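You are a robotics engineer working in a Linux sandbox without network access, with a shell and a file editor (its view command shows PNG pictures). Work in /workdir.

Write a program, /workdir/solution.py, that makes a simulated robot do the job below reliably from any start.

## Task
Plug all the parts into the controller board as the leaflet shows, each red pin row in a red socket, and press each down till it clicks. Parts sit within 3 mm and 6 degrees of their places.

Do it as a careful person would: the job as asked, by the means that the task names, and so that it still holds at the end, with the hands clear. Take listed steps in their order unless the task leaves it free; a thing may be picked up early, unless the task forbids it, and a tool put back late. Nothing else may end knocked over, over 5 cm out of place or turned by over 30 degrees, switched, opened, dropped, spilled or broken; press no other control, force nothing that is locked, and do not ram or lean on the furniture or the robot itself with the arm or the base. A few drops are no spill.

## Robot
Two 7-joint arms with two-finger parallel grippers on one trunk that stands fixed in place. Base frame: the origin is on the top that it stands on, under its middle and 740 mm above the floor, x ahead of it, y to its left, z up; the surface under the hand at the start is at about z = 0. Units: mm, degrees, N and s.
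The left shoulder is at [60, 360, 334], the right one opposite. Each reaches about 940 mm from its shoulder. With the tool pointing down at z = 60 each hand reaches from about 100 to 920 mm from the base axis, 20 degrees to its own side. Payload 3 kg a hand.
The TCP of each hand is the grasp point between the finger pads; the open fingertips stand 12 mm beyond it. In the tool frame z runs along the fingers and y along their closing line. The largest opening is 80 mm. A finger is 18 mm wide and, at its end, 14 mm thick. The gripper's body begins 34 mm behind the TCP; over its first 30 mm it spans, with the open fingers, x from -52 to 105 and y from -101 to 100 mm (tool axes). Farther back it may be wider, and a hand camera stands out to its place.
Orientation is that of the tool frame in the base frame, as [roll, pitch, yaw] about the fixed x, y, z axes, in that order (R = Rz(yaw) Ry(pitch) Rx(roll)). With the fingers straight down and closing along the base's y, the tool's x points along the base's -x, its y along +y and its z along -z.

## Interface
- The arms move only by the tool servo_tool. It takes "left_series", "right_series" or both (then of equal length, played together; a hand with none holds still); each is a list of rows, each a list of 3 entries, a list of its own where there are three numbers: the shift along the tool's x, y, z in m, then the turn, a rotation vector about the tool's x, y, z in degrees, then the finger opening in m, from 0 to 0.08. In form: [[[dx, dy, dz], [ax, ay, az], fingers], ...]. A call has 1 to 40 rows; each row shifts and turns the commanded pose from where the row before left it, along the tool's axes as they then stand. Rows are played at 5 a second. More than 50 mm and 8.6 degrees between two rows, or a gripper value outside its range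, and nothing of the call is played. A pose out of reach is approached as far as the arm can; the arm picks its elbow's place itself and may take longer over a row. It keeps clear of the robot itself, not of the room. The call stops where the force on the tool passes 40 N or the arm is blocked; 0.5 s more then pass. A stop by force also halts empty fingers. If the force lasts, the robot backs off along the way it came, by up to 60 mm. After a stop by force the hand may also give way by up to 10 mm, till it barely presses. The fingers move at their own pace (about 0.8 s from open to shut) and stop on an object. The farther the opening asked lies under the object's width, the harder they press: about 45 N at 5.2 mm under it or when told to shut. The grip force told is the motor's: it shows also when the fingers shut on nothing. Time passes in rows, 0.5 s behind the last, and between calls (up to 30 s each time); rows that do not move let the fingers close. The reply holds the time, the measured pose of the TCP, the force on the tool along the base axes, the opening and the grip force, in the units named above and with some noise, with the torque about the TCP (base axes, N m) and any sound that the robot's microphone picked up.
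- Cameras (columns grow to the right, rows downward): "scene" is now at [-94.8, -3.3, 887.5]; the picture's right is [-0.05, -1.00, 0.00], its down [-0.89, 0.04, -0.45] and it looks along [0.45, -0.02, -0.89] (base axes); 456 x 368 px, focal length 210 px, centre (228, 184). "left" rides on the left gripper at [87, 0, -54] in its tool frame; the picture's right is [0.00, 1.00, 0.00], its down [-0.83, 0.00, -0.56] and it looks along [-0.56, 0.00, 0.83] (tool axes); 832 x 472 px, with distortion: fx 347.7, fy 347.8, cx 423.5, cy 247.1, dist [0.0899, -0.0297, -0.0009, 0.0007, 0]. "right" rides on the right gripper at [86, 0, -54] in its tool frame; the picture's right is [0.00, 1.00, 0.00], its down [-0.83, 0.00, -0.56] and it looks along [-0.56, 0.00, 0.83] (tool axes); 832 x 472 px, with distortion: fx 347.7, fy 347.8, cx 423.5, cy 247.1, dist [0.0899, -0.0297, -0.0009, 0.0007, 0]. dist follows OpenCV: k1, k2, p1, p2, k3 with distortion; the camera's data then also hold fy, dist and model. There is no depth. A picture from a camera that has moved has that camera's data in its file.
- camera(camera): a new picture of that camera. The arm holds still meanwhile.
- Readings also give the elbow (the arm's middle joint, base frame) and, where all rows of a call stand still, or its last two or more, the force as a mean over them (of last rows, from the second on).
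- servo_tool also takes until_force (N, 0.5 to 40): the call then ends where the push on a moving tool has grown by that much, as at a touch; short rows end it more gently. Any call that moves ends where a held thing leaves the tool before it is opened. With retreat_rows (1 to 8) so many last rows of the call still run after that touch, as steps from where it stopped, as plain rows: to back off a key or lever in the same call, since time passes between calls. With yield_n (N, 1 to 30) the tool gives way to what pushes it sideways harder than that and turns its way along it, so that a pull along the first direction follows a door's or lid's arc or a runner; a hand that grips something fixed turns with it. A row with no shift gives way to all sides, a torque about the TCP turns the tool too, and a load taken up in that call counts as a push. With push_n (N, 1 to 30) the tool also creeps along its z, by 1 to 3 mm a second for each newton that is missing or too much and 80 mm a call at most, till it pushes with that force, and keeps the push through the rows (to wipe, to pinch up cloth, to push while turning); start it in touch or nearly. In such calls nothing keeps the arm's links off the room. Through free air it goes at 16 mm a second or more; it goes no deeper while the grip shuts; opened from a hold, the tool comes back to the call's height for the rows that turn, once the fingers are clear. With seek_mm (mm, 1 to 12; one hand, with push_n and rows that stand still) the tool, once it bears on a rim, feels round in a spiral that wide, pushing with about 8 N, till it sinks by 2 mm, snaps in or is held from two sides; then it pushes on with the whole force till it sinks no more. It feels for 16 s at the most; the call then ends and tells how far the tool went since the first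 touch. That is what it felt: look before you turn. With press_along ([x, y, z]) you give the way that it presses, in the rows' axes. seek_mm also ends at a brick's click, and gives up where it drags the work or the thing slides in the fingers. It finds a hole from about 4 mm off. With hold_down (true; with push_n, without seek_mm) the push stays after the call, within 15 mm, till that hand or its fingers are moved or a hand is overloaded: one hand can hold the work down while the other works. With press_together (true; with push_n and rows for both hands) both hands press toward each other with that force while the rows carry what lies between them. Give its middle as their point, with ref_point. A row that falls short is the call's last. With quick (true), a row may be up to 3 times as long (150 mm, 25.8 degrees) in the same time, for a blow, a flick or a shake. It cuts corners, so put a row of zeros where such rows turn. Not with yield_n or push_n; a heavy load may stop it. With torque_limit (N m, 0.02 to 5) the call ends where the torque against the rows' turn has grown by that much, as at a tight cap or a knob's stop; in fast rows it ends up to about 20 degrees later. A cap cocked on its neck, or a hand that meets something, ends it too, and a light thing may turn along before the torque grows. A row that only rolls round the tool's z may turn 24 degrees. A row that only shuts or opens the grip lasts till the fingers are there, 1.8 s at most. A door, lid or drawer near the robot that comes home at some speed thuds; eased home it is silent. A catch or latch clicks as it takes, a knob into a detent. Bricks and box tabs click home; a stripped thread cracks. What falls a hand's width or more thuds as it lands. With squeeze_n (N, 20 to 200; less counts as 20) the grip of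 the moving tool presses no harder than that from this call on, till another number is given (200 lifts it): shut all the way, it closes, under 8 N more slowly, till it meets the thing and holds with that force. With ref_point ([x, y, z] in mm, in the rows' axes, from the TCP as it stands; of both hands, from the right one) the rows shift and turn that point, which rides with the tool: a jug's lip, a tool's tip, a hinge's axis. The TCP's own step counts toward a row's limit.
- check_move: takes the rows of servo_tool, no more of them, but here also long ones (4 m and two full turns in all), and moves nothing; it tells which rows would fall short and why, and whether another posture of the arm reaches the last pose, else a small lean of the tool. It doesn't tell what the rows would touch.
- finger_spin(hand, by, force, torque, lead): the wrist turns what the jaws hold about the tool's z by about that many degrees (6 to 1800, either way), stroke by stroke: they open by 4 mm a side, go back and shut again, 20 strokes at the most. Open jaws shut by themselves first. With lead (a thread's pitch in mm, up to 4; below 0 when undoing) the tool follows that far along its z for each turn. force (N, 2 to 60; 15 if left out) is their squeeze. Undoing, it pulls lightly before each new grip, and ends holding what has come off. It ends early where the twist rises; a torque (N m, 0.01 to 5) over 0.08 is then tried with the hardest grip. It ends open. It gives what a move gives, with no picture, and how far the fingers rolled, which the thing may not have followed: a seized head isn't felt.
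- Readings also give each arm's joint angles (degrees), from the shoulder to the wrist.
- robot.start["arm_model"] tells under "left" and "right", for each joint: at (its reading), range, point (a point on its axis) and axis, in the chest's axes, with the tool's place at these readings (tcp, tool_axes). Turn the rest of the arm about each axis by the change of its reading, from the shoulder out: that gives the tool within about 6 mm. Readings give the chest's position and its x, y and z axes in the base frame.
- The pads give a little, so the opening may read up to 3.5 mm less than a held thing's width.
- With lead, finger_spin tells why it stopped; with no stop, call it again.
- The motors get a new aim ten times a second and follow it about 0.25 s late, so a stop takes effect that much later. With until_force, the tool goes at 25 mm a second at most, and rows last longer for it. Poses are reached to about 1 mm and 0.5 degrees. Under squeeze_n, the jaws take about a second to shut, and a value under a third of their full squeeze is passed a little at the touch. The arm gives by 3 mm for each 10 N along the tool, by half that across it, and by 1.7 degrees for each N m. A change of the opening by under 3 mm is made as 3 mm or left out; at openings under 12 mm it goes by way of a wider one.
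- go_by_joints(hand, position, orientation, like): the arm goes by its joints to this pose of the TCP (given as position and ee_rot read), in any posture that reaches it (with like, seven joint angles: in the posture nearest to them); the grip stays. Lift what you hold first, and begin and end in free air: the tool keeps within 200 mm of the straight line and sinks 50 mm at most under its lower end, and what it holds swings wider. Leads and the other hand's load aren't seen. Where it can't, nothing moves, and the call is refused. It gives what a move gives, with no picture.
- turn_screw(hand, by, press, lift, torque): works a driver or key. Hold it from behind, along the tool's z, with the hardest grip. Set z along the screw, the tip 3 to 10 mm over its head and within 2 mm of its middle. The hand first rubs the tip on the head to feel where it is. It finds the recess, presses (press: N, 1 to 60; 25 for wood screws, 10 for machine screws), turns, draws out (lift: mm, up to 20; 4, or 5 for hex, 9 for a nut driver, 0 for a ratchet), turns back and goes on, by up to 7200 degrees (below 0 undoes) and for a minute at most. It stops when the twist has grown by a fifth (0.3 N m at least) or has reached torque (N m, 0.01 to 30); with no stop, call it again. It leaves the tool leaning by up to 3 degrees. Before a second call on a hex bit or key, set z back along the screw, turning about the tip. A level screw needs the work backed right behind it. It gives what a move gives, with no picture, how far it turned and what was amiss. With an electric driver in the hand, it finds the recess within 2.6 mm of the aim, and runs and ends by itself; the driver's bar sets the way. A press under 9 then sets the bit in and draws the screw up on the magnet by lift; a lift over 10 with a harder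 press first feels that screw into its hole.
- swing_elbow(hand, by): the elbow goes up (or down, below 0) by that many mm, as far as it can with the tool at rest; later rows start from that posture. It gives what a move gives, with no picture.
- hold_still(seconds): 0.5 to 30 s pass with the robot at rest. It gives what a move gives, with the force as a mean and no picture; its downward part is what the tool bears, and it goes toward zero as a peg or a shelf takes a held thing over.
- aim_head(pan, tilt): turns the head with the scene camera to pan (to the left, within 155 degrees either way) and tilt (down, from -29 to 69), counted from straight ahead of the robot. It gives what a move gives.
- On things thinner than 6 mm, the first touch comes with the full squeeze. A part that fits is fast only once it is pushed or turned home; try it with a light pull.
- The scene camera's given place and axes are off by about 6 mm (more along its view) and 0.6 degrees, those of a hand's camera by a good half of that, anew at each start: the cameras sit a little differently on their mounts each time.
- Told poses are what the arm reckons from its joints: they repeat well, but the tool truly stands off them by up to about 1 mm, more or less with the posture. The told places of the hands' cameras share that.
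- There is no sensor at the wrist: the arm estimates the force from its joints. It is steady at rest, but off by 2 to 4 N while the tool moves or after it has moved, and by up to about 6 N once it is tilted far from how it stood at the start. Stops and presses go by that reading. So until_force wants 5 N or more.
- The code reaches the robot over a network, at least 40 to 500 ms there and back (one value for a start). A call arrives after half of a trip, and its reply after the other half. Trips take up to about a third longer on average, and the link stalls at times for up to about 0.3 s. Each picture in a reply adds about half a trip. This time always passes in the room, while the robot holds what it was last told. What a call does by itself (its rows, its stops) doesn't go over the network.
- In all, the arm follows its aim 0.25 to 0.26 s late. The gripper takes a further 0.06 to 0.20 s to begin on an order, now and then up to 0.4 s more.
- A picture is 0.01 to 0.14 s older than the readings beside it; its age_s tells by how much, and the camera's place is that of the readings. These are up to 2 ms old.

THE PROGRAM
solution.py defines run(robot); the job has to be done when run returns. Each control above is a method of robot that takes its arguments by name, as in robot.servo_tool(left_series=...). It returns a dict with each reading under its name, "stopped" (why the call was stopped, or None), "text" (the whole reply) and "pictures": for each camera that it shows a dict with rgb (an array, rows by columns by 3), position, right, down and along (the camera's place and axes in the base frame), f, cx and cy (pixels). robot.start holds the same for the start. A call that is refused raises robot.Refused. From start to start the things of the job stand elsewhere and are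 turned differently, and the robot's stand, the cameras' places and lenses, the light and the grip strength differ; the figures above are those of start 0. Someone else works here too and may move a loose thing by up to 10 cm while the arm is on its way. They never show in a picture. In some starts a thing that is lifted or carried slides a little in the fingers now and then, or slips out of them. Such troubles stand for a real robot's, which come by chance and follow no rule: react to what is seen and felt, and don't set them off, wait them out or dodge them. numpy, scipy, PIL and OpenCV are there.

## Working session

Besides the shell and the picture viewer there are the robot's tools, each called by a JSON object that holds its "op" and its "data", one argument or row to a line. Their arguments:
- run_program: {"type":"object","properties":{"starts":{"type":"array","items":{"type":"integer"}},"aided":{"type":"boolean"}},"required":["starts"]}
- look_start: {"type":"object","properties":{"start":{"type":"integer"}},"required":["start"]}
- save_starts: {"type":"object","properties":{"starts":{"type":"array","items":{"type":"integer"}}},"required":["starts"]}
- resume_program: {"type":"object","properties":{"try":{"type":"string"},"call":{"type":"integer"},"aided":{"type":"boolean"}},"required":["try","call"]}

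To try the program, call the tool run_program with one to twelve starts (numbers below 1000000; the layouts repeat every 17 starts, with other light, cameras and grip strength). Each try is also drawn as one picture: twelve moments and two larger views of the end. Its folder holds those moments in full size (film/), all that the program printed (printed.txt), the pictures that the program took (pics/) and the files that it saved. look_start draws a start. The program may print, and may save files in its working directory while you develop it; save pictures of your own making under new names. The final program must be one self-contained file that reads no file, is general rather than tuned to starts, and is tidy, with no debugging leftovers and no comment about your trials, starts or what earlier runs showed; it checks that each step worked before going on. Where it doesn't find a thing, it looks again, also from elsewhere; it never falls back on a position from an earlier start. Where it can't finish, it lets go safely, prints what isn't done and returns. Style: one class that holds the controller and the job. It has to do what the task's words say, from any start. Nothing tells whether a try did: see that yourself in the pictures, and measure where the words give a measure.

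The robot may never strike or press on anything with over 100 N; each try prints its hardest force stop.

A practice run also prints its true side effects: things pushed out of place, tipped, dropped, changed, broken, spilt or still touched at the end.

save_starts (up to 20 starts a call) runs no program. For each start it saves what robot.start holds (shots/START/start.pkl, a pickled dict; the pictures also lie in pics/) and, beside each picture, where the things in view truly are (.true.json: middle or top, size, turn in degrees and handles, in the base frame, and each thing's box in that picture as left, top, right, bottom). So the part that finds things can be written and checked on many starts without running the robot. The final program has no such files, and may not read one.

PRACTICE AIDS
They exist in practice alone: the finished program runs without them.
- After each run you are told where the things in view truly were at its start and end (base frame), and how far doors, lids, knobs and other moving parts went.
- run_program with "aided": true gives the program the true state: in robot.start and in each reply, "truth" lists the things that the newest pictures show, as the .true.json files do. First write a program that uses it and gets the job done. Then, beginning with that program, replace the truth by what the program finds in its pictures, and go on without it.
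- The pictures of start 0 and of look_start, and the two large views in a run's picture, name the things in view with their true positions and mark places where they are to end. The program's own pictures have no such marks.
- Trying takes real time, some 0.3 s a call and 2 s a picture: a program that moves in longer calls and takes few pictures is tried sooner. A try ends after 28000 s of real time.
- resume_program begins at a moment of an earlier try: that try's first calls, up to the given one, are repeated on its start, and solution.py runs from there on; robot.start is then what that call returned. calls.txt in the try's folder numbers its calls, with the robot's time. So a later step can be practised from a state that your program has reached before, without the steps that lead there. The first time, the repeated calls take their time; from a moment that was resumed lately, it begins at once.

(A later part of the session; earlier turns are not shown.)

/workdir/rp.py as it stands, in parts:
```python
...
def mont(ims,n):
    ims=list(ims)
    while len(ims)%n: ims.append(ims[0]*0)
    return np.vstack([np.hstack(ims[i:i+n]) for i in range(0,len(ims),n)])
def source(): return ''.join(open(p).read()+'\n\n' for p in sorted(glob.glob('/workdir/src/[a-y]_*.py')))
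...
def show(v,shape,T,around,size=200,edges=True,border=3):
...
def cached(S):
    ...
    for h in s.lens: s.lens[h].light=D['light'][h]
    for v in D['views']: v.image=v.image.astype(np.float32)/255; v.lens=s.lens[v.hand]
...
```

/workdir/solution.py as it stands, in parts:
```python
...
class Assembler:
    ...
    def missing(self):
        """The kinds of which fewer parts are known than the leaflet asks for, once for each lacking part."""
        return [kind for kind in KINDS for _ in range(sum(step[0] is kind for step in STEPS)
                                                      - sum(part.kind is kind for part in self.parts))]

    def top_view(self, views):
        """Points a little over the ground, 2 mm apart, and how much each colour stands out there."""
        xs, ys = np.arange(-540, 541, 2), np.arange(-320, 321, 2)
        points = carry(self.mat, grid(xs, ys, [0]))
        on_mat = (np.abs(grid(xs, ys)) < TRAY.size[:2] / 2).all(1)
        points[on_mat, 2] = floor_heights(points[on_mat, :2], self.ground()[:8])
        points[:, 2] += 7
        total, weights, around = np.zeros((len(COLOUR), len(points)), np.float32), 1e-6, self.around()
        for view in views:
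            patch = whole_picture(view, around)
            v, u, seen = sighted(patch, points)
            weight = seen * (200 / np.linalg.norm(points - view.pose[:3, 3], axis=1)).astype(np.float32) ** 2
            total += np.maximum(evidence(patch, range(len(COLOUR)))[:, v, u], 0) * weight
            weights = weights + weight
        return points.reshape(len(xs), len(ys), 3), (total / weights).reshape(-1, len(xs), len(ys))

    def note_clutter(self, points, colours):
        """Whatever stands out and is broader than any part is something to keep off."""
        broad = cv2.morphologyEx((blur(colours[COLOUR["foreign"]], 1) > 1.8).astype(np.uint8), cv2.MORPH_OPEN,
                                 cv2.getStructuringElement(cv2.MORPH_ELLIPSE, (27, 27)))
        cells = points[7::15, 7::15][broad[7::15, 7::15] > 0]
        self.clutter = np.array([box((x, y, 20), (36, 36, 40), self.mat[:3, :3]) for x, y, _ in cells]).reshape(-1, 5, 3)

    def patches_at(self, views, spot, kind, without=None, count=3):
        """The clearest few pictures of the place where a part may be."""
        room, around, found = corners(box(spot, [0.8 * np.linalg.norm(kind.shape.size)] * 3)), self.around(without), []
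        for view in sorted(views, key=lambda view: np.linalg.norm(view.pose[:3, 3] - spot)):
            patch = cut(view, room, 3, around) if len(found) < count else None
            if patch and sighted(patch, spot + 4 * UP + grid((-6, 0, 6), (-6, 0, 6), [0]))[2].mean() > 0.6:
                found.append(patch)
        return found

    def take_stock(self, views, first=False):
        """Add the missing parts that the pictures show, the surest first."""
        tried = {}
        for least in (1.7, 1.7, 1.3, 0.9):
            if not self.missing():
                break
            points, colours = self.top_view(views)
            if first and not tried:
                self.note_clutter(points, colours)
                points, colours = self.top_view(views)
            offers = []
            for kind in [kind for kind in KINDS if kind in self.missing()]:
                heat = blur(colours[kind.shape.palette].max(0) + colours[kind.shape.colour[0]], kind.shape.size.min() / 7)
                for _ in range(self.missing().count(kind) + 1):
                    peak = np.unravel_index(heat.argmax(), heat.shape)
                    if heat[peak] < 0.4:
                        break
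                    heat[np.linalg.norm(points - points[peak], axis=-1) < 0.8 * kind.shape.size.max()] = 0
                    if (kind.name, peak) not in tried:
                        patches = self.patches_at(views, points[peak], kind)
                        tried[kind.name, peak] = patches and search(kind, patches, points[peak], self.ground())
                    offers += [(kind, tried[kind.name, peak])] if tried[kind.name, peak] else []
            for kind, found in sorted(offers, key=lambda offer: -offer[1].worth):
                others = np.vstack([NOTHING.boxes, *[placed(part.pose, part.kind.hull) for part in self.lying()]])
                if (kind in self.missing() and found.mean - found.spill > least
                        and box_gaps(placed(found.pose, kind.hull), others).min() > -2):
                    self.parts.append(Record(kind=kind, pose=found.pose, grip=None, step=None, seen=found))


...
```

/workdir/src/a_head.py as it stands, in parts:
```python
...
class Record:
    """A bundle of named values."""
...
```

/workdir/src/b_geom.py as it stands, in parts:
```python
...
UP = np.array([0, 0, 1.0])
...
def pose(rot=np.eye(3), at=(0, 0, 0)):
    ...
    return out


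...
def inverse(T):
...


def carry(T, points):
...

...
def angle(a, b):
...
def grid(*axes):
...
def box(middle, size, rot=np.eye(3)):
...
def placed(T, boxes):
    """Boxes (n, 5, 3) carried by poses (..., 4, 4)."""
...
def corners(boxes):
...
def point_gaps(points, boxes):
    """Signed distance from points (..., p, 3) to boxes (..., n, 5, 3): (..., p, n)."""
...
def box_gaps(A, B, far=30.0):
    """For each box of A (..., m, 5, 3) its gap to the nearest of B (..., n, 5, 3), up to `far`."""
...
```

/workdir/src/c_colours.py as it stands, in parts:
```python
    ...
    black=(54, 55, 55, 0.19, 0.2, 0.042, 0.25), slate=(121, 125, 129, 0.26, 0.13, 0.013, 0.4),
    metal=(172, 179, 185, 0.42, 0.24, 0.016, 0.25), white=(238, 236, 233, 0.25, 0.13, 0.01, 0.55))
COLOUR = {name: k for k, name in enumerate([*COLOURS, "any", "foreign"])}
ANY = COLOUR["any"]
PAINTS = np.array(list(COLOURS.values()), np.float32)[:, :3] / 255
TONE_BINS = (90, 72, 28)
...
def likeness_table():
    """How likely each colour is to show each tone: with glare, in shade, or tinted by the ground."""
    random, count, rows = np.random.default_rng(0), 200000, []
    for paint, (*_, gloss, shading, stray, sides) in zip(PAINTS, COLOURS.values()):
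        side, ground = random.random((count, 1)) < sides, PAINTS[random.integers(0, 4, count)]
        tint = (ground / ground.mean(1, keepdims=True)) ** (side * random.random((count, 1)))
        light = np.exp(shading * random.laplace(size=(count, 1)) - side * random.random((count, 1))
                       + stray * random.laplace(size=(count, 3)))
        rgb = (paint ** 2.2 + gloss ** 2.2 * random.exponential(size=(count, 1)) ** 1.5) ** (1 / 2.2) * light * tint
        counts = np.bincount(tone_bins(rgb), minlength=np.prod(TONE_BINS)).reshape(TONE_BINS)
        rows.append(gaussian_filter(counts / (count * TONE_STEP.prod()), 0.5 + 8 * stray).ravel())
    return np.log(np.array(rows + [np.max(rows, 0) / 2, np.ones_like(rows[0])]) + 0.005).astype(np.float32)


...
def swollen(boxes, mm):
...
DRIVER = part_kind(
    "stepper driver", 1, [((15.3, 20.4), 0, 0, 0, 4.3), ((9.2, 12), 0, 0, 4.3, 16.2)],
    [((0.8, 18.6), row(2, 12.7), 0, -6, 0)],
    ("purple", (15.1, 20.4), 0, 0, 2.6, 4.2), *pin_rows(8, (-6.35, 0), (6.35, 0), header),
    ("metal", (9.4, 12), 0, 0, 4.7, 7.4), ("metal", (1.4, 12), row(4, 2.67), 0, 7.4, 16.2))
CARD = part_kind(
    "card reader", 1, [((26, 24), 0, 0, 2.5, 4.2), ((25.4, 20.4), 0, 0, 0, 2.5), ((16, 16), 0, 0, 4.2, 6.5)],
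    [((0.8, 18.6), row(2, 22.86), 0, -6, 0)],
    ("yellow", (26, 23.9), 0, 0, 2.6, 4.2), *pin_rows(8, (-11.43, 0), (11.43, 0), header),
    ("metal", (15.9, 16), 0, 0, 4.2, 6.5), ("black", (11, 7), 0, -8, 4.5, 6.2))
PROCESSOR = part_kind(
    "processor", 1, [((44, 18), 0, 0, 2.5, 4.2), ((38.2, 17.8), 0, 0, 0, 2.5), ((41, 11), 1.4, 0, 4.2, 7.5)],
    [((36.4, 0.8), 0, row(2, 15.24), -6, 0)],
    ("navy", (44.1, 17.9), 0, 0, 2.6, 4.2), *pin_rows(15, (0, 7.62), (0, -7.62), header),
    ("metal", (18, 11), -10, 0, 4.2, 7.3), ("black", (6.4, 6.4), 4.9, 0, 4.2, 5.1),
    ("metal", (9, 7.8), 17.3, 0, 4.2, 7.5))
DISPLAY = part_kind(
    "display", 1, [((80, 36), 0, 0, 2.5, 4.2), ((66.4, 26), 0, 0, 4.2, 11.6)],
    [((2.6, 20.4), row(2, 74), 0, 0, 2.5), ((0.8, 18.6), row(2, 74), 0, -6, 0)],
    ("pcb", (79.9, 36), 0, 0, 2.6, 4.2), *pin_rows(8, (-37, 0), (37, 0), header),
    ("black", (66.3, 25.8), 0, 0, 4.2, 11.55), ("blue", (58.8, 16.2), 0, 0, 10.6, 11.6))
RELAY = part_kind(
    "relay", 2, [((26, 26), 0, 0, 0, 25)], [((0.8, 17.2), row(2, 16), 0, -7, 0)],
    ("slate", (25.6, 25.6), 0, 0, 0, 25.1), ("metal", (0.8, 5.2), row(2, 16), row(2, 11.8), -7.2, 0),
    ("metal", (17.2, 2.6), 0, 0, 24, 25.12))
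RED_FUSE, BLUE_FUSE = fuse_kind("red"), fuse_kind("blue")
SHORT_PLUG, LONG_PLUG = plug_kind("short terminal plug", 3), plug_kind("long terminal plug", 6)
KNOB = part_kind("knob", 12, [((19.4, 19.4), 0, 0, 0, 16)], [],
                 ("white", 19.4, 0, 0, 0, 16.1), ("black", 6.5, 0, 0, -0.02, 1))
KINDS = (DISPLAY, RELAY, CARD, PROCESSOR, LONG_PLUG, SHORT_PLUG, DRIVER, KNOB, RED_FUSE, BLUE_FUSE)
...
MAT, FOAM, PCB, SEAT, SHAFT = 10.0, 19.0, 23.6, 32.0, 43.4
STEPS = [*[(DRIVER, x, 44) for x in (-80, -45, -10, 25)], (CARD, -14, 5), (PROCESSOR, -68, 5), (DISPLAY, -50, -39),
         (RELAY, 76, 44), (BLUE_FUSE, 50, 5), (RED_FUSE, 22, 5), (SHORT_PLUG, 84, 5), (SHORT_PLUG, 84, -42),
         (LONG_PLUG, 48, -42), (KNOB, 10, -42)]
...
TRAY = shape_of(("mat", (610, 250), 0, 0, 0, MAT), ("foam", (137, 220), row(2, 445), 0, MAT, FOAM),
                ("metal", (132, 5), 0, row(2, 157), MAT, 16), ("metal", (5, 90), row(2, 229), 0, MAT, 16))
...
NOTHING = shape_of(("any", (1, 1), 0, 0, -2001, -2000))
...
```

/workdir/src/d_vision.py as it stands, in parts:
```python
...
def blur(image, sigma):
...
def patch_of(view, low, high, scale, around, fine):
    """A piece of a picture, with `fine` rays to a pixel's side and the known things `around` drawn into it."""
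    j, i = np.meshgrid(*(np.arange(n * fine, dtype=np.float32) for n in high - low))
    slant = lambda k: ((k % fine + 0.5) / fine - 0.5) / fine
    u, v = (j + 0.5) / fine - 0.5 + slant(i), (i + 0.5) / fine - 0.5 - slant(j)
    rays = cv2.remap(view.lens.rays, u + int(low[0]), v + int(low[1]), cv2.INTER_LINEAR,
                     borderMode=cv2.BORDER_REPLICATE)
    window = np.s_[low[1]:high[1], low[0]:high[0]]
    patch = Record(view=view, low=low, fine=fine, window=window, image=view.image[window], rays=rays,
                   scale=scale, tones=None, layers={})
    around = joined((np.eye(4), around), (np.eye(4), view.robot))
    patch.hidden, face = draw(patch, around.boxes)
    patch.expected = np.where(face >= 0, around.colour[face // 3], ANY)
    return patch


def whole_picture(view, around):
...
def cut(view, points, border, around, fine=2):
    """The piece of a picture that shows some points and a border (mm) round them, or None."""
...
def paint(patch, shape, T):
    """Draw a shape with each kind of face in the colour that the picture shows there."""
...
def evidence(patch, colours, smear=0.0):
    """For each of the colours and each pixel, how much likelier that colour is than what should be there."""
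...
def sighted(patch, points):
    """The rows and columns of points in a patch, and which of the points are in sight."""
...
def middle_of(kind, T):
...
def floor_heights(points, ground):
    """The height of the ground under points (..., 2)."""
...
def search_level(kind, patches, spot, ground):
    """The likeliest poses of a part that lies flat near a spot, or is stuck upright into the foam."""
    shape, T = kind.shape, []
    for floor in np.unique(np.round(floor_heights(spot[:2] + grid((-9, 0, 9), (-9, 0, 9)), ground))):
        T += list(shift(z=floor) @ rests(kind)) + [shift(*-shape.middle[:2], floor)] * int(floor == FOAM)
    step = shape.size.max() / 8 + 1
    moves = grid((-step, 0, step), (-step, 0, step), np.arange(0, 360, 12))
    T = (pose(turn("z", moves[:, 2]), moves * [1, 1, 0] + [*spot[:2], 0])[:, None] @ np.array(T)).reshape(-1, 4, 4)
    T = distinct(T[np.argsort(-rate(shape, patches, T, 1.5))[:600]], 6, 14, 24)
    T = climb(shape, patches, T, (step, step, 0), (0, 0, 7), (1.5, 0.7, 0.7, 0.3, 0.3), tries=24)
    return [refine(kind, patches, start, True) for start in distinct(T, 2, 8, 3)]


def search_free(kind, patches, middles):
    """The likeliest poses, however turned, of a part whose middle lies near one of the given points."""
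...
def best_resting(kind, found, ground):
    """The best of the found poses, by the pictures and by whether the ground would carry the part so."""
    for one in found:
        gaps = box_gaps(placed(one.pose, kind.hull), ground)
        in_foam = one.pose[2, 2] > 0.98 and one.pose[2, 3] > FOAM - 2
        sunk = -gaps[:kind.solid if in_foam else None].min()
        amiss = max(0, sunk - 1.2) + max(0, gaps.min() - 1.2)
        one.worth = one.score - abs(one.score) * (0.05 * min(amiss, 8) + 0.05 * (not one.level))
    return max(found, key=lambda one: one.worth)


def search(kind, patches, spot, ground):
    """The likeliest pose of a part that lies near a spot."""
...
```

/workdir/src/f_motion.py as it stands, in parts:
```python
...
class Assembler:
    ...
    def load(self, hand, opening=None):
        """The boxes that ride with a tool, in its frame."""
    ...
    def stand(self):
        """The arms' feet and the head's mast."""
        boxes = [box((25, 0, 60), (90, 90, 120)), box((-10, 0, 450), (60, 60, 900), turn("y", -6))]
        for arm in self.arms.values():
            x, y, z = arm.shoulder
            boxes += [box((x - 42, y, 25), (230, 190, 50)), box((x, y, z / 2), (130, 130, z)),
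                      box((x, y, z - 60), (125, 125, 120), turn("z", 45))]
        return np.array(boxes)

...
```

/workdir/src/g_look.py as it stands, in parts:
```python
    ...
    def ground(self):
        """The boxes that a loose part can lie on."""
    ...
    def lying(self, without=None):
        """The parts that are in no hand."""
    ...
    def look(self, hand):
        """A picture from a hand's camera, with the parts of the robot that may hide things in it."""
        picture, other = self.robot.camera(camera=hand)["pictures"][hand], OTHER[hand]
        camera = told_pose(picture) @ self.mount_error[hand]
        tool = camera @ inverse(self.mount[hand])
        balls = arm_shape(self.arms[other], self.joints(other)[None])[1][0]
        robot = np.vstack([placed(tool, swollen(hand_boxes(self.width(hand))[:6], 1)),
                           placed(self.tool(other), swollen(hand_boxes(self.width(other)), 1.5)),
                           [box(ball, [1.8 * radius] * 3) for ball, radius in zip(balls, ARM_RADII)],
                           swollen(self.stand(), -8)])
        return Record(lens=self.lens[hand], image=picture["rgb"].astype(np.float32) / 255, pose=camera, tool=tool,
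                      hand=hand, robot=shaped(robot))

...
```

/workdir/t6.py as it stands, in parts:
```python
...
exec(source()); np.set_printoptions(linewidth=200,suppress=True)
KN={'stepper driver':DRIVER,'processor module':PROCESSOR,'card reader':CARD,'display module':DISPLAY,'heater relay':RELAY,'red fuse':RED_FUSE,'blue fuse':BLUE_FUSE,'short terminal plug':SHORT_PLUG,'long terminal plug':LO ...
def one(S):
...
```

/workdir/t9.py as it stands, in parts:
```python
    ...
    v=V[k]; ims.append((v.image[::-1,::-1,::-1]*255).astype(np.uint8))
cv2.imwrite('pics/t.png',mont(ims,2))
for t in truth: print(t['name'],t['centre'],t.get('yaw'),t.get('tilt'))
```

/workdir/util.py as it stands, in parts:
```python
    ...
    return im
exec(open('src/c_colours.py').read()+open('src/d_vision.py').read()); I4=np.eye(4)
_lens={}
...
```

```bash
cd /workdir && export OMP_NUM_THREADS=1 OPENBLAS_NUM_THREADS=1 && python3 - <<'E'
import re
def sub(f,a,b):
    s=open(f).read(); assert s.count(a)==1,(f,a,s.count(a)); open(f,'w').write(s.replace(a,b))
sub('src/c_colours.py','white=(238, 236, 233, 0.25, 0.13, 0.01, 0.55))','white=(238, 236, 233, 0.25, 0.13, 0.01, 0.55),\n    mauve=(90, 76, 87, 0.06, 0.2, 0.045, 0))')
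sub('src/c_colours.py','PAINTS = ','FLANKS = np.array([COLOUR[dict(mat="slate", foam="mauve").get(name, name)] for name in COLOUR])\nPAINTS = ')
sub('src/c_colours.py','** (side * random.random((count, 1)))','** (side * random.random((count, 1)) * (len(rows) > 2))')
sub('src/d_vision.py','''    patch.expected = np.where(face >= 0, around.colour[face // 3], ANY)
''','''    colours = np.where(face >= 0, around.colour[face // 3], ANY)
    patch.expected = np.where(face % 3 == 2, colours, FLANKS[colours])
''')
sub('src/d_vision.py','int(floor == FOAM)','int(abs(floor - FOAM) < 2)')
sub('src/d_vision.py','0.05 * (not one.level))','0.05 * (not one.level) - 0.08 * in_foam)')
sub('src/g_look.py','swollen(self.stand(), -8)','swollen(self.stand(), 6)')
sub('src/f_motion.py','box((25, 0, 60), (90, 90, 120))','box((12, 0, 60), (120, 120, 120))')
E
cat > src/h_stock.py <<'E'
    # ----- finding the parts -----

    def missing(self):
        """The kinds of which fewer parts are known than the leaflet asks for, once for each lacking part."""
        return [kind for kind in KINDS for _ in range(sum(step[0] is kind for step in STEPS)
                                                      - sum(part.kind is kind for part in self.parts))]

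    def top_view(self, views):
        """Points a little over the ground, 2 mm apart, and how much each colour stands out there."""
        xs, ys = np.arange(-540, 541, 2), np.arange(-320, 321, 2)
        points = carry(self.mat, grid(xs, ys, [0]))
        on_mat = (np.abs(grid(xs, ys)) < TRAY.size[:2] / 2).all(1)
        points[on_mat, 2] = floor_heights(points[on_mat, :2], self.ground()[:8])
        points[:, 2] += 7
        total, weights, around = np.zeros((len(COLOUR), len(points)), np.float32), 1e-6, self.around()
        for view in views:
            patch = whole_picture(view, around)
            v, u, seen = sighted(patch, points)
            weight = seen * (200 / np.linalg.norm(points - view.pose[:3, 3], axis=1)).astype(np.float32) ** 2
            total += np.maximum(evidence(patch, range(len(COLOUR)))[:, v, u], 0) * weight
            weights = weights + weight
        total *= point_gaps(points, np.vstack([self.stand(), self.clutter])).min(1) > 14
        return points.reshape(len(xs), len(ys), 3), (total / weights).reshape(-1, len(xs), len(ys))

    def note_clutter(self, points, colours):
        """Whatever stands out and is broader than any part is something to keep off."""
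        foreign = (blur(colours[COLOUR["foreign"]], 1) > 1.8).astype(np.uint8)
        disc = cv2.getStructuringElement(cv2.MORPH_ELLIPSE, (27, 27))
        broad = cv2.morphologyEx(foreign, cv2.MORPH_OPEN, disc)
        for _ in range(15):
            broad = cv2.dilate(broad, None) & foreign
        cells = points[5::10, 5::10][blur(broad.astype(np.float32), 3)[5::10, 5::10] > 0.3]
        self.clutter = np.array([box((x, y, 20), (26, 26, 40), self.mat[:3, :3]) for x, y, _ in cells]).reshape(-1, 5, 3)

    def patches_at(self, views, spot, kind, without=None, count=3):
        """The clearest few pictures of the place where a part may be."""
        room, around, found = corners(box(spot, [0.8 * np.linalg.norm(kind.shape.size)] * 3)), self.around(without), []
        for view in sorted(views, key=lambda view: np.linalg.norm(view.pose[:3, 3] - spot)):
            patch = cut(view, room, 3, around) if len(found) < count else None
            if patch and sighted(patch, spot + 4 * UP + grid((-6, 0, 6), (-6, 0, 6), [0]))[2].mean() > 0.6:
                found.append(patch)
        return found

    def take_stock(self, views, first=False):
        """Add the missing parts that the pictures show, the surest first."""
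        tried = {}
        for least in (1.5, 1.2, 0.9, 0.7):
            if not self.missing():
                break
            points, colours = self.top_view(views)
            if first and not tried:
                self.note_clutter(points, colours)
                points, colours = self.top_view(views)
            offers = []
            for kind in [kind for kind in KINDS if kind in self.missing()]:
                heat = blur(colours[kind.shape.palette].max(0) + colours[kind.shape.colour[0]], kind.shape.size.max() / 10)
                for _ in range(self.missing().count(kind) + 2):
                    peak = np.unravel_index(heat.argmax(), heat.shape)
                    if heat[peak] < 0.4:
                        break
                    heat[np.linalg.norm(points - points[peak], axis=-1) < 0.8 * kind.shape.size.max()] = 0
                    if (kind.name, peak) not in tried:
                        patches = self.patches_at(views, points[peak], kind)
                        tried[kind.name, peak] = patches and search(kind, patches, points[peak], self.ground())
                    offers += [(kind, tried[kind.name, peak])] if tried[kind.name, peak] else []
            for kind, found in sorted(offers, key=lambda offer: -offer[1].worth):
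                others = np.vstack([NOTHING.boxes, *[placed(part.pose, part.kind.hull) for part in self.lying()]])
                if (kind in self.missing() and found.mean - 2 * found.spill > least
                        and box_gaps(placed(found.pose, kind.hull), others).min() > -2):
                    self.parts.append(Record(kind=kind, pose=found.pose, grip=None, step=None, seen=found))
E
time python3 t6.py
```

```text
18: 12 parts, clutter 39, 43s, missing ['card reader', 'stepper driver']
19: 11 parts, clutter 35, 45s, missing ['card reader', 'stepper driver', 'stepper driver']
  19 display [247 162  22] d[0.1 1.1 5.5] tilt 8/0 dyaw 0 L0 m2.1 sp0.1 mg564
  19 relay [ 470 -203   19] d[ 0.5  1.5 -0.8] tilt 67/68 dyaw -56 L0 m2.7 sp0.1 mg0
20: 13 parts, clutter 41, 45s, missing ['stepper driver']
  20 knob [ 245 -252   27] d[ 0.  -0.5  2.7] tilt 90/0 dyaw -7 L1 m1.5 sp0.1 mg0
  20 card read [ 437 -379    6] d[0.4 0.8 6. ] tilt 16/0 dyaw 4 L0 m2.0 sp0.2 mg646
  20 short ter [ 210 -276   17] d[-1.3 -0.4  1.1] tilt 122/90 dyaw 80 L0 m1.5 sp0.4 mg0
  20 stepper d [411 140  24] d[ 191.1 -407.4  -16.3] tilt 96/0 dyaw -164 L0 m2.6 sp0.6 mg1
21: 12 parts, clutter 46, 37s, missing ['stepper driver', 'stepper driver']
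22: 13 parts, clutter 40, 40s, missing ['stepper driver']
  22 relay [487 -92  13] d[ 0.2 -2.1  5.8] tilt 103/90 dyaw 87 L0 m1.9 sp0.1 mg0
  22 knob [ 245 -152   27] d[ 0.7 -0.1  1.7] tilt 90/0 dyaw -14 L1 m1.4 sp0.1 mg0
23: 14 parts, clutter 45, 44s, missing []
  23 short ter [ 314 -360    7] d[-0.4  0.3  3.8] tilt 180/90 dyaw 83 L1 m1.8 sp0.0 mg0
  23 short ter [ 138 -242    8] d[-0.3  0.4  1.8] tilt 102/90 dyaw 30 L0 m1.7 sp0.0 mg0
  23 knob [ 195 -202   27] d[-0.2  1.2  2.6] tilt 90/0 dyaw 2 L1 m1.2 sp0.1 mg0
  23 card read [ 412 -352    6] d[-22.7  47.7  -5.9] tilt 175/180 dyaw -109 L0 m1.2 sp0.2 mg10
24: 14 parts, clutter 38, 49s, missing []
  24 short ter [ 354 -274   10] d[ 1.1 -0.1 -2.5] tilt 90/59 dyaw 88 L1 m2.3 sp0.2 mg0
25: 14 parts, clutter 46, 40s, missing []
  25 knob [ 245 -202   27] d[-0.3 -0.   1.8] tilt 90/0 dyaw 2 L1 m1.4 sp0.0 mg0
  25 stepper d [452   7  17] d[ 153.7 -205.1   -9.9] tilt 104/105 dyaw -146 L1 m1.9 sp0.4 mg0
26: 11 parts, clutter 47, 49s, missing ['stepper driver', 'stepper driver', 'stepper driver']
  26 short ter [ 375 -180    7] d[-0.   0.6  3. ] tilt 180/90 dyaw 87 L1 m2.1 sp0.4 mg0
  26 knob [245 -52  27] d[-2.3 -2.5  4.4] tilt 49/0 dyaw 2 L0 m1.3 sp0.1 mg0
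  26 stepper d [439 261  17] d[-191.9 -381.4   -8.9] tilt 85/105 dyaw -92 L0 m1.2 sp0.2 mg21
27: 9 parts, clutter 41, 50s, missing ['relay', 'card reader', 'processor', 'stepper driver', 'stepper driver']
  27 short ter [ 111 -237    7] d[ 97.5 611.6 -18.7] tilt 7/90 dyaw 50 L0 m2.0 sp0.4 mg0
  27 knob [ 195 -152   27] d[ 0.1 -0.7  1.7] tilt 90/0 dyaw -10 L1 m1.2 sp0.1 mg0
28: 12 parts, clutter 40, 53s, missing ['card reader', 'stepper driver']
29: 13 parts, clutter 38, 44s, missing ['stepper driver']
  29 short ter [ 299 -218   22] d[-1.9 -1.7  1. ] tilt 11/0 dyaw 2 L0 m1.6 sp0.1 mg0
  29 knob [ 245 -152   27] d[-0.3 -0.3  1.7] tilt 90/0 dyaw -2 L1 m1.5 sp0.1 mg0
  29 stepper d [468 205  11] d[ 128.8 -356.2   -3.7] tilt 104/113 dyaw -99 L1 m2.2 sp0.7 mg0
  29 processor [155 282   9] d[256.5  54.8  -2.4] tilt 180/90 dyaw 105 L1 m1.7 sp0.2 mg44
30: 14 parts, clutter 42, 40s, missing []
  30 knob [ 245 -152   27] d[-0.8 -2.2  2.6] tilt 51/0 dyaw 13 L0 m1.4 sp0.0 mg0
  30 stepper d [353 240  24] d[-129.4   74.3  -21.3] tilt 170/0 dyaw -93 L0 m1.7 sp0.3 mg10
31: 12 parts, clutter 44, 48s, missing ['processor', 'stepper driver']
  31 short ter [ 166 -505    7] d[ 0.2 -0.9  3.1] tilt 180/90 dyaw 82 L1 m2.5 sp0.0 mg0
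  31 short ter [ 166 -505    7] d[ 79.3 150.6   0.5] tilt 7/90 dyaw -84 L0 m2.9 sp0.9 mg0
32: 13 parts, clutter 41, 45s, missing ['card reader']
  32 short ter [ 316 -348    7] d[-1.3 -1.4  3.1] tilt 180/90 dyaw 85 L1 m2.2 sp0.0 mg0
  32 knob [ 245 -152   27] d[-2.1 -2.8  3.9] tilt 48/0 dyaw 12 L0 m1.3 sp0.0 mg0
33: 12 parts, clutter 38, 37s, missing ['stepper driver', 'stepper driver']
  33 relay [ 415 -150   28] d[ 1.1 -2.9  9.1] tilt 48/0 dyaw -89 L0 m1.1 sp0.0 mg0
  33 knob [ 245 -152   27] d[ 0.1 -1.5  1.6] tilt 44/0 dyaw 8 L0 m0.7 sp0.0 mg0
34: 11 parts, clutter 46, 46s, missing ['card reader', 'stepper driver', 'stepper driver']
  34 relay [478 -93  13] d[1.1 2.5 3.2] tilt 180/90 dyaw -8 L1 m1.9 sp0.2 mg0
  34 short ter [ 281 -305    7] d[1.9 0.1 4.7] tilt 160/90 dyaw 84 L0 m2.5 sp0.0 mg0
  34 short ter [ 365 -353    7] d[2.7 0.5 3.1] tilt 180/90 dyaw -77 L1 m2.0 sp0.0 mg0
  34 knob [ 245 -152   27] d[ 0.5 -0.3  1.7] tilt 90/0 dyaw 3 L1 m1.3 sp0.0 mg0
  34 long term [ 198 -121   13] d[1.1 0.3 4.6] tilt 148/90 dyaw -0 L0 m1.9 sp0.5 mg0
real	6m39.140s
user	11m58.625s
sys	0m29.239s
```

```bash
cd /workdir && export OMP_NUM_THREADS=1 OPENBLAS_NUM_THREADS=1 && cat > t7.py <<'E'
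from rp import *
exec(source()); ims=[]
for S in map(int,sys.argv[1:]):
    s,V,truth=cached(S); P,C=s.top_view(V); s.note_clutter(P,C); P,C=s.top_view(V)
    for names in (('purple','yellow','metal'),('black','foreign','gold')):
        im=np.dstack([C[COLOUR[n]] for n in names]).transpose(1,0,2)[::-1]; im=cv2.resize((im*85).astype(np.uint8),None,fx=1.6,fy=1.6)
        for t in truth:
            m=carry(inverse(s.mat),t['centre']); cv2.circle(im,(int((m[0]+540)*.8),int((320-m[1])*.8)),18,(90,90,90),1); cv2.putText(im,t['name'][:4],(int((m[0]+540)*.8)+18,int((320-m[1])*.8)),0,.35,(200,200,200))
        ims.append(im)
cv2.imwrite('pics/t.png',mont(ims,2))
E
python3 t7.py 26 27
```

```text
(no output)
```

View /workdir/pics/t.png

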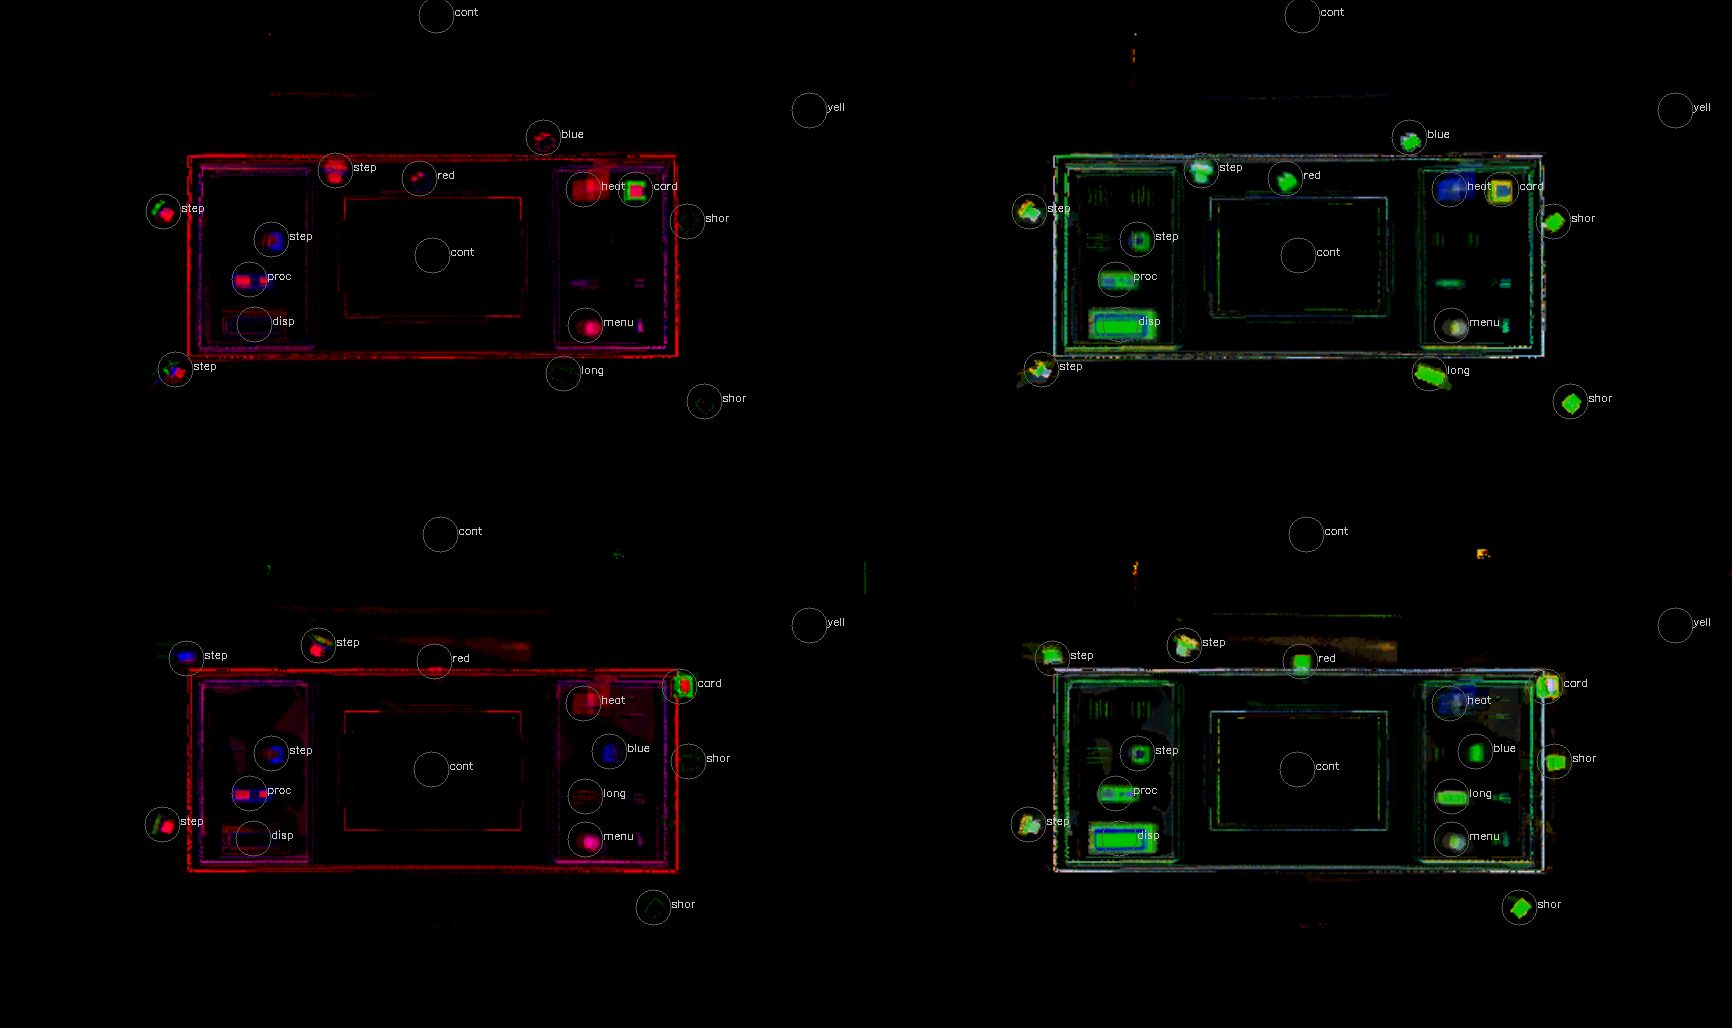

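```bash
cd /workdir && export OMP_NUM_THREADS=1 OPENBLAS_NUM_THREADS=1 && cat > t8.py <<'E'
from rp import *
exec(source()); np.set_printoptions(linewidth=200,suppress=True)
S=int(sys.argv[1]); s,V,truth=cached(S); P,C=s.top_view(V); s.note_clutter(P,C); ims=[]
KN={'stepper driver':DRIVER,'processor module':PROCESSOR,'card reader':CARD,'display module':DISPLAY,'heater relay':RELAY,'red fuse':RED_FUSE,'blue fuse':BLUE_FUSE,'short terminal plug':SHORT_PLUG,'long terminal plug':LONG_PLUG,'menu knob':KNOB}
for t in truth:
    k=KN.get(t['name'])
    if k is None or t['name'][:4] not in sys.argv[2:]: continue
    c=np.array(t['centre']); pa=s.patches_at(V,c,k); f=search(k,pa,c,s.ground())
    print(t['name'],c,len(pa),np.round(middle_of(k,f.pose)-c,1),'tilt',round(angle(f.pose[:3,2],UP)),t['tilt'],f'm{f.mean:.2f} sp{f.spill:.2f} seen{f.seen:.2f}')
    ims+=[show(q.view,k.shape,f.pose,s.around(),200,border=8) for q in (pa*3)[:3]]
cv2.imwrite('pics/t.png',mont(ims,6))
E
python3 t8.py 27 step card proc heat knob menu
```

```text
stepper driver [422. 346.  11.] 3 [-0.4 -0.5 -0. ] tilt 180 180 m0.61 sp0.14 seen1.33
stepper driver [438. 182.   7.] 2 [-0.4 -0.2 -0. ] tilt 105 105 m1.73 sp0.00 seen1.38
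processor module [253. 268.  20.] 3 [-0.4 -0.1 -0.4] tilt 0 0 m0.67 sp0.41 seen1.18
heater relay [ 365. -150.   28.] 3 [ 1.6 -0.6  2.1] tilt 7 0 m0.43 sp0.09 seen1.42
stepper driver [214. 376.   7.] 3 [-0.4 -0.3 -0.2] tilt 105 105 m1.48 sp0.00 seen1.06
stepper driver [303. 240.  24.] 3 [-0.8 -0.4 -0.2] tilt 0 0 m0.37 sp0.16 seen1.23
card reader [ 387. -270.   11.] 3 [-0.3 -1.4 -0.5] tilt 28 26 m0.77 sp0.25 seen1.20
menu knob [ 195. -152.   27.] 3 [ 0.4 -0.9  1.8] tilt 90 0 m1.16 sp0.09 seen1.48
```

View /workdir/pics/t.png

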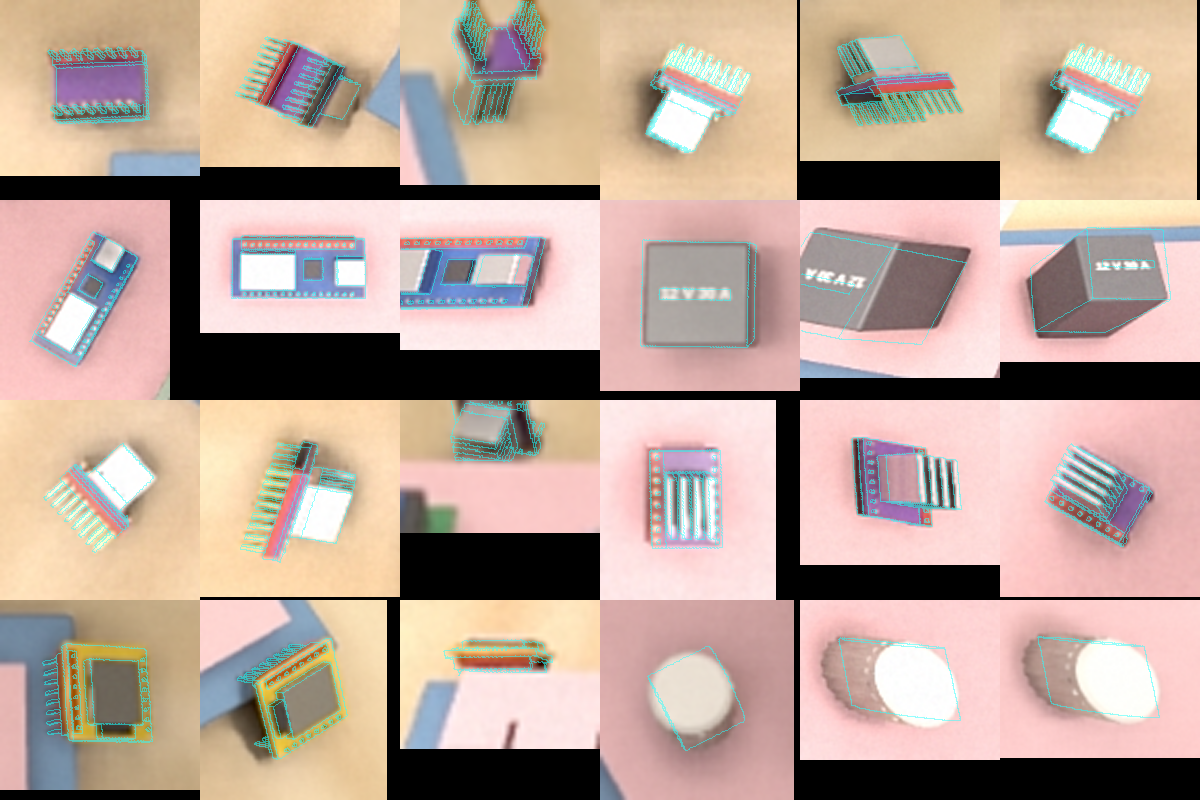

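```bash
cd /workdir && export OMP_NUM_THREADS=1 OPENBLAS_NUM_THREADS=1 && cat > ed.py <<'E'
def sub(f,a,b):
    f=f if '/' in f or f.endswith('.py') else __import__('glob').glob(f'/workdir/src/{f}_*.py')[0]
    s=open(f).read(); assert s.count(a)==1,(f,a,s.count(a)); open(f,'w').write(s.replace(a,b))
E
python3 - <<'E'
from ed import sub
sub('d','''    fits = plain & (np.ptp''','''    clipped = (patch.image > 0.97) & (plain & (patch.image[..., 1] < 0.97))[..., None]
    gain += clipped * np.maximum(gain[..., 1:2] + lens.light - lens.light[1] - gain, 0)
    image = np.exp(gain) * (PAINTS[expected * plain] + 0.02)
    fits = plain & (np.ptp''')
sub('d','return (patch.image + 0.02) / np.exp(usual','return image / np.exp(usual')
sub('d','''TURNS = (facing''','''def edge_match(shape, patches, T):
    """How much of the pictures' edges a drawing of the shape accounts for (contrast times mm)."""
    strength = lambda image: np.linalg.norm(np.gradient(image, axis=(0, 1)), axis=(0, 3))
    total = 0.0
    for patch in patches:
        art, image = paint(patch, shape, T), blur(patch.image, 0.6)
        gain = np.sqrt(strength(image) + 0.01) - np.sqrt(strength(image - blur(art.drawn, 0.6)) + 0.01)
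        total += gain[art.usable].sum() / patch.scale ** 2
    return total


TURNS = (facing''')
E
cat > t11.py <<'E'
from rp import *
import multiprocessing as mp,time
exec(source()); np.set_printoptions(linewidth=200,suppress=True)
KN={'stepper driver':DRIVER,'processor module':PROCESSOR,'card reader':CARD,'display module':DISPLAY,'heater relay':RELAY,'red fuse':RED_FUSE,'blue fuse':BLUE_FUSE,'short terminal plug':SHORT_PLUG,'long terminal plug':LONG_PLUG,'menu knob':KNOB}
def one(S):
    s,V,truth=cached(S); P,C=s.top_view(V); s.note_clutter(P,C); out=[]; rnd=np.random.default_rng(S); G=s.ground()
    for t in truth:
        k=KN.get(t['name'])
        if k is None: continue
        c=np.array(t['centre']); spot=c+np.r_[rnd.normal(0,2.5,2),0]; spot[2]=floor_heights(spot[:2],G[:8])+7; pa=s.patches_at(V,spot,k)
        if not pa: out.append((S,t,[])); continue
        F=search_level(k,pa,spot,G); F+=search_free(k,pa,[spot,middle_of(k,max(F,key=lambda o:o.score).pose)+2*UP]); best_resting(k,F,G); L=[]
        for f in F:
            d=middle_of(k,f.pose)-c; yaw=np.degrees(np.arctan2(f.pose[1,0],f.pose[0,0])); tilt=angle(f.pose[:3,2],UP); dy=(yaw-t['yaw']+180/len(k.twins))%(360/len(k.twins))-180/len(k.twins)
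            ok=np.abs(d).max()<2.5 and abs(tilt-t['tilt'])<8 and not(abs(dy)>8 and k is not KNOB and abs(f.pose[2,0])<.8)
            L.append(dict(ok=ok,d=d,tilt=tilt,dy=dy,score=f.score,worth=f.worth,mean=f.mean,spill=f.spill,level=f.level,edges=edge_match(k.shape,pa,f.pose),pose=f.pose,n=len(pa)))
        out.append((S,t,L))
    return out
with mp.Pool(2) as p: R=sum(p.map(one,range(18,35),1),[])
pickle.dump(R,open('t11.pkl','wb'))
E
time python3 t11.py; cat > t12.py <<'E'
import pickle,numpy as np
R=pickle.load(open('t11.pkl','rb')); print(len(R),'no right candidate:',[(S,t['name'][:5],t['tilt'],t['centre']) for S,t,L in R if not any(c['ok'] for c in L)])
for w in (0,.3,.6,1,2,4,100):
    bad=[]
    for S,t,L in R:
        if not any(c['ok'] for c in L): continue
        ms=max(c['score'] for c in L); me=max(c['edges'] for c in L)
        b=max(L,key=lambda c:c['score']/ms+w*c['edges']/me+(1+w)*(c['worth']-c['score'])/abs(c['score']))
        if not b['ok']: bad.append((S,t['name'][:5],t['tilt'],round(b['tilt'])))
    print(w,len(bad),bad if len(bad)<14 else '')
E
python3 t12.py
```

```text
238 no right candidate: [(21, 'short', 90, [351.0, -230.0, 7.0]), (22, 'heate', 90, [487.0, -92.0, 13.0]), (22, 'menu ', 0, [245.0, -152.0, 27.0]), (23, 'heate', 0, [365.0, -200.0, 28.0]), (23, 'short', 90, [314.0, -360.0, 7.0]), (24, 'short', 59, [354.0, -274.0, 10.0]), (25, 'menu ', 0, [245.0, -202.0, 27.0]), (26, 'stepp', 109, [191.0, 461.0, 9.0]), (26, 'short', 90, [375.0, -180.0, 7.0]), (26, 'menu ', 0, [245.0, -52.0, 27.0]), (27, 'card ', 26, [387.0, -270.0, 11.0]), (27, 'menu ', 0, [195.0, -152.0, 27.0]), (28, 'card ', 26, [464.0, -350.0, 11.0]), (28, 'menu ', 0, [245.0, -252.0, 27.0]), (29, 'short', 0, [299.0, -218.0, 22.0]), (31, 'short', 90, [381.0, -479.0, 7.0]), (31,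 'short', 90, [166.0, -505.0, 7.0]), (32, 'card ', 26, [459.0, -256.0, 11.0]), (32, 'short', 90, [316.0, -348.0, 7.0]), (32, 'menu ', 0, [245.0, -152.0, 27.0]), (33, 'menu ', 0, [245.0, -152.0, 27.0]), (34, 'short', 90, [365.0, -353.0, 7.0]), (34, 'short', 90, [281.0, -305.0, 7.0])]
0 17 
0.3 10 [(18, 'short', 90, 110), (19, 'short', 90, 180), (20, 'short', 90, 180), (23, 'menu ', 0, 41), (26, 'heate', 0, 1), (29, 'stepp', 113, 115), (31, 'stepp', 100, 103), (32, 'heate', 90, 180), (33, 'stepp', 0, 30), (34, 'red f', 87, 96)]
0.6 9 [(18, 'short', 90, 110), (19, 'short', 90, 180), (20, 'short', 90, 180), (23, 'menu ', 0, 41), (26, 'heate', 0, 1), (31, 'stepp', 100, 103), (32, 'heate', 90, 180), (33, 'stepp', 0, 30), (34, 'red f', 87, 96)]
1 7 [(18, 'short', 90, 110), (19, 'short', 90, 180), (20, 'short', 90, 180), (31, 'stepp', 100, 103), (32, 'heate', 90, 180), (33, 'stepp', 0, 30), (34, 'red f', 87, 96)]
2 7 [(18, 'short', 90, 110), (19, 'short', 90, 180), (20, 'short', 90, 180), (31, 'stepp', 100, 103), (32, 'heate', 90, 180), (33, 'stepp', 0, 30), (34, 'red f', 87, 96)]
4 7 [(18, 'short', 90, 110), (19, 'short', 90, 180), (20, 'short', 90, 180), (31, 'stepp', 100, 103), (32, 'heate', 90, 180), (33, 'stepp', 0, 30), (34, 'red f', 87, 96)]
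100 6 [(18, 'short', 90, 110), (19, 'short', 90, 180), (20, 'short', 90, 180), (31, 'stepp', 100, 103), (32, 'heate', 90, 180), (34, 'red f', 87, 96)]
real	2m4.207s
user	3m52.862s
sys	0m1.456s
```

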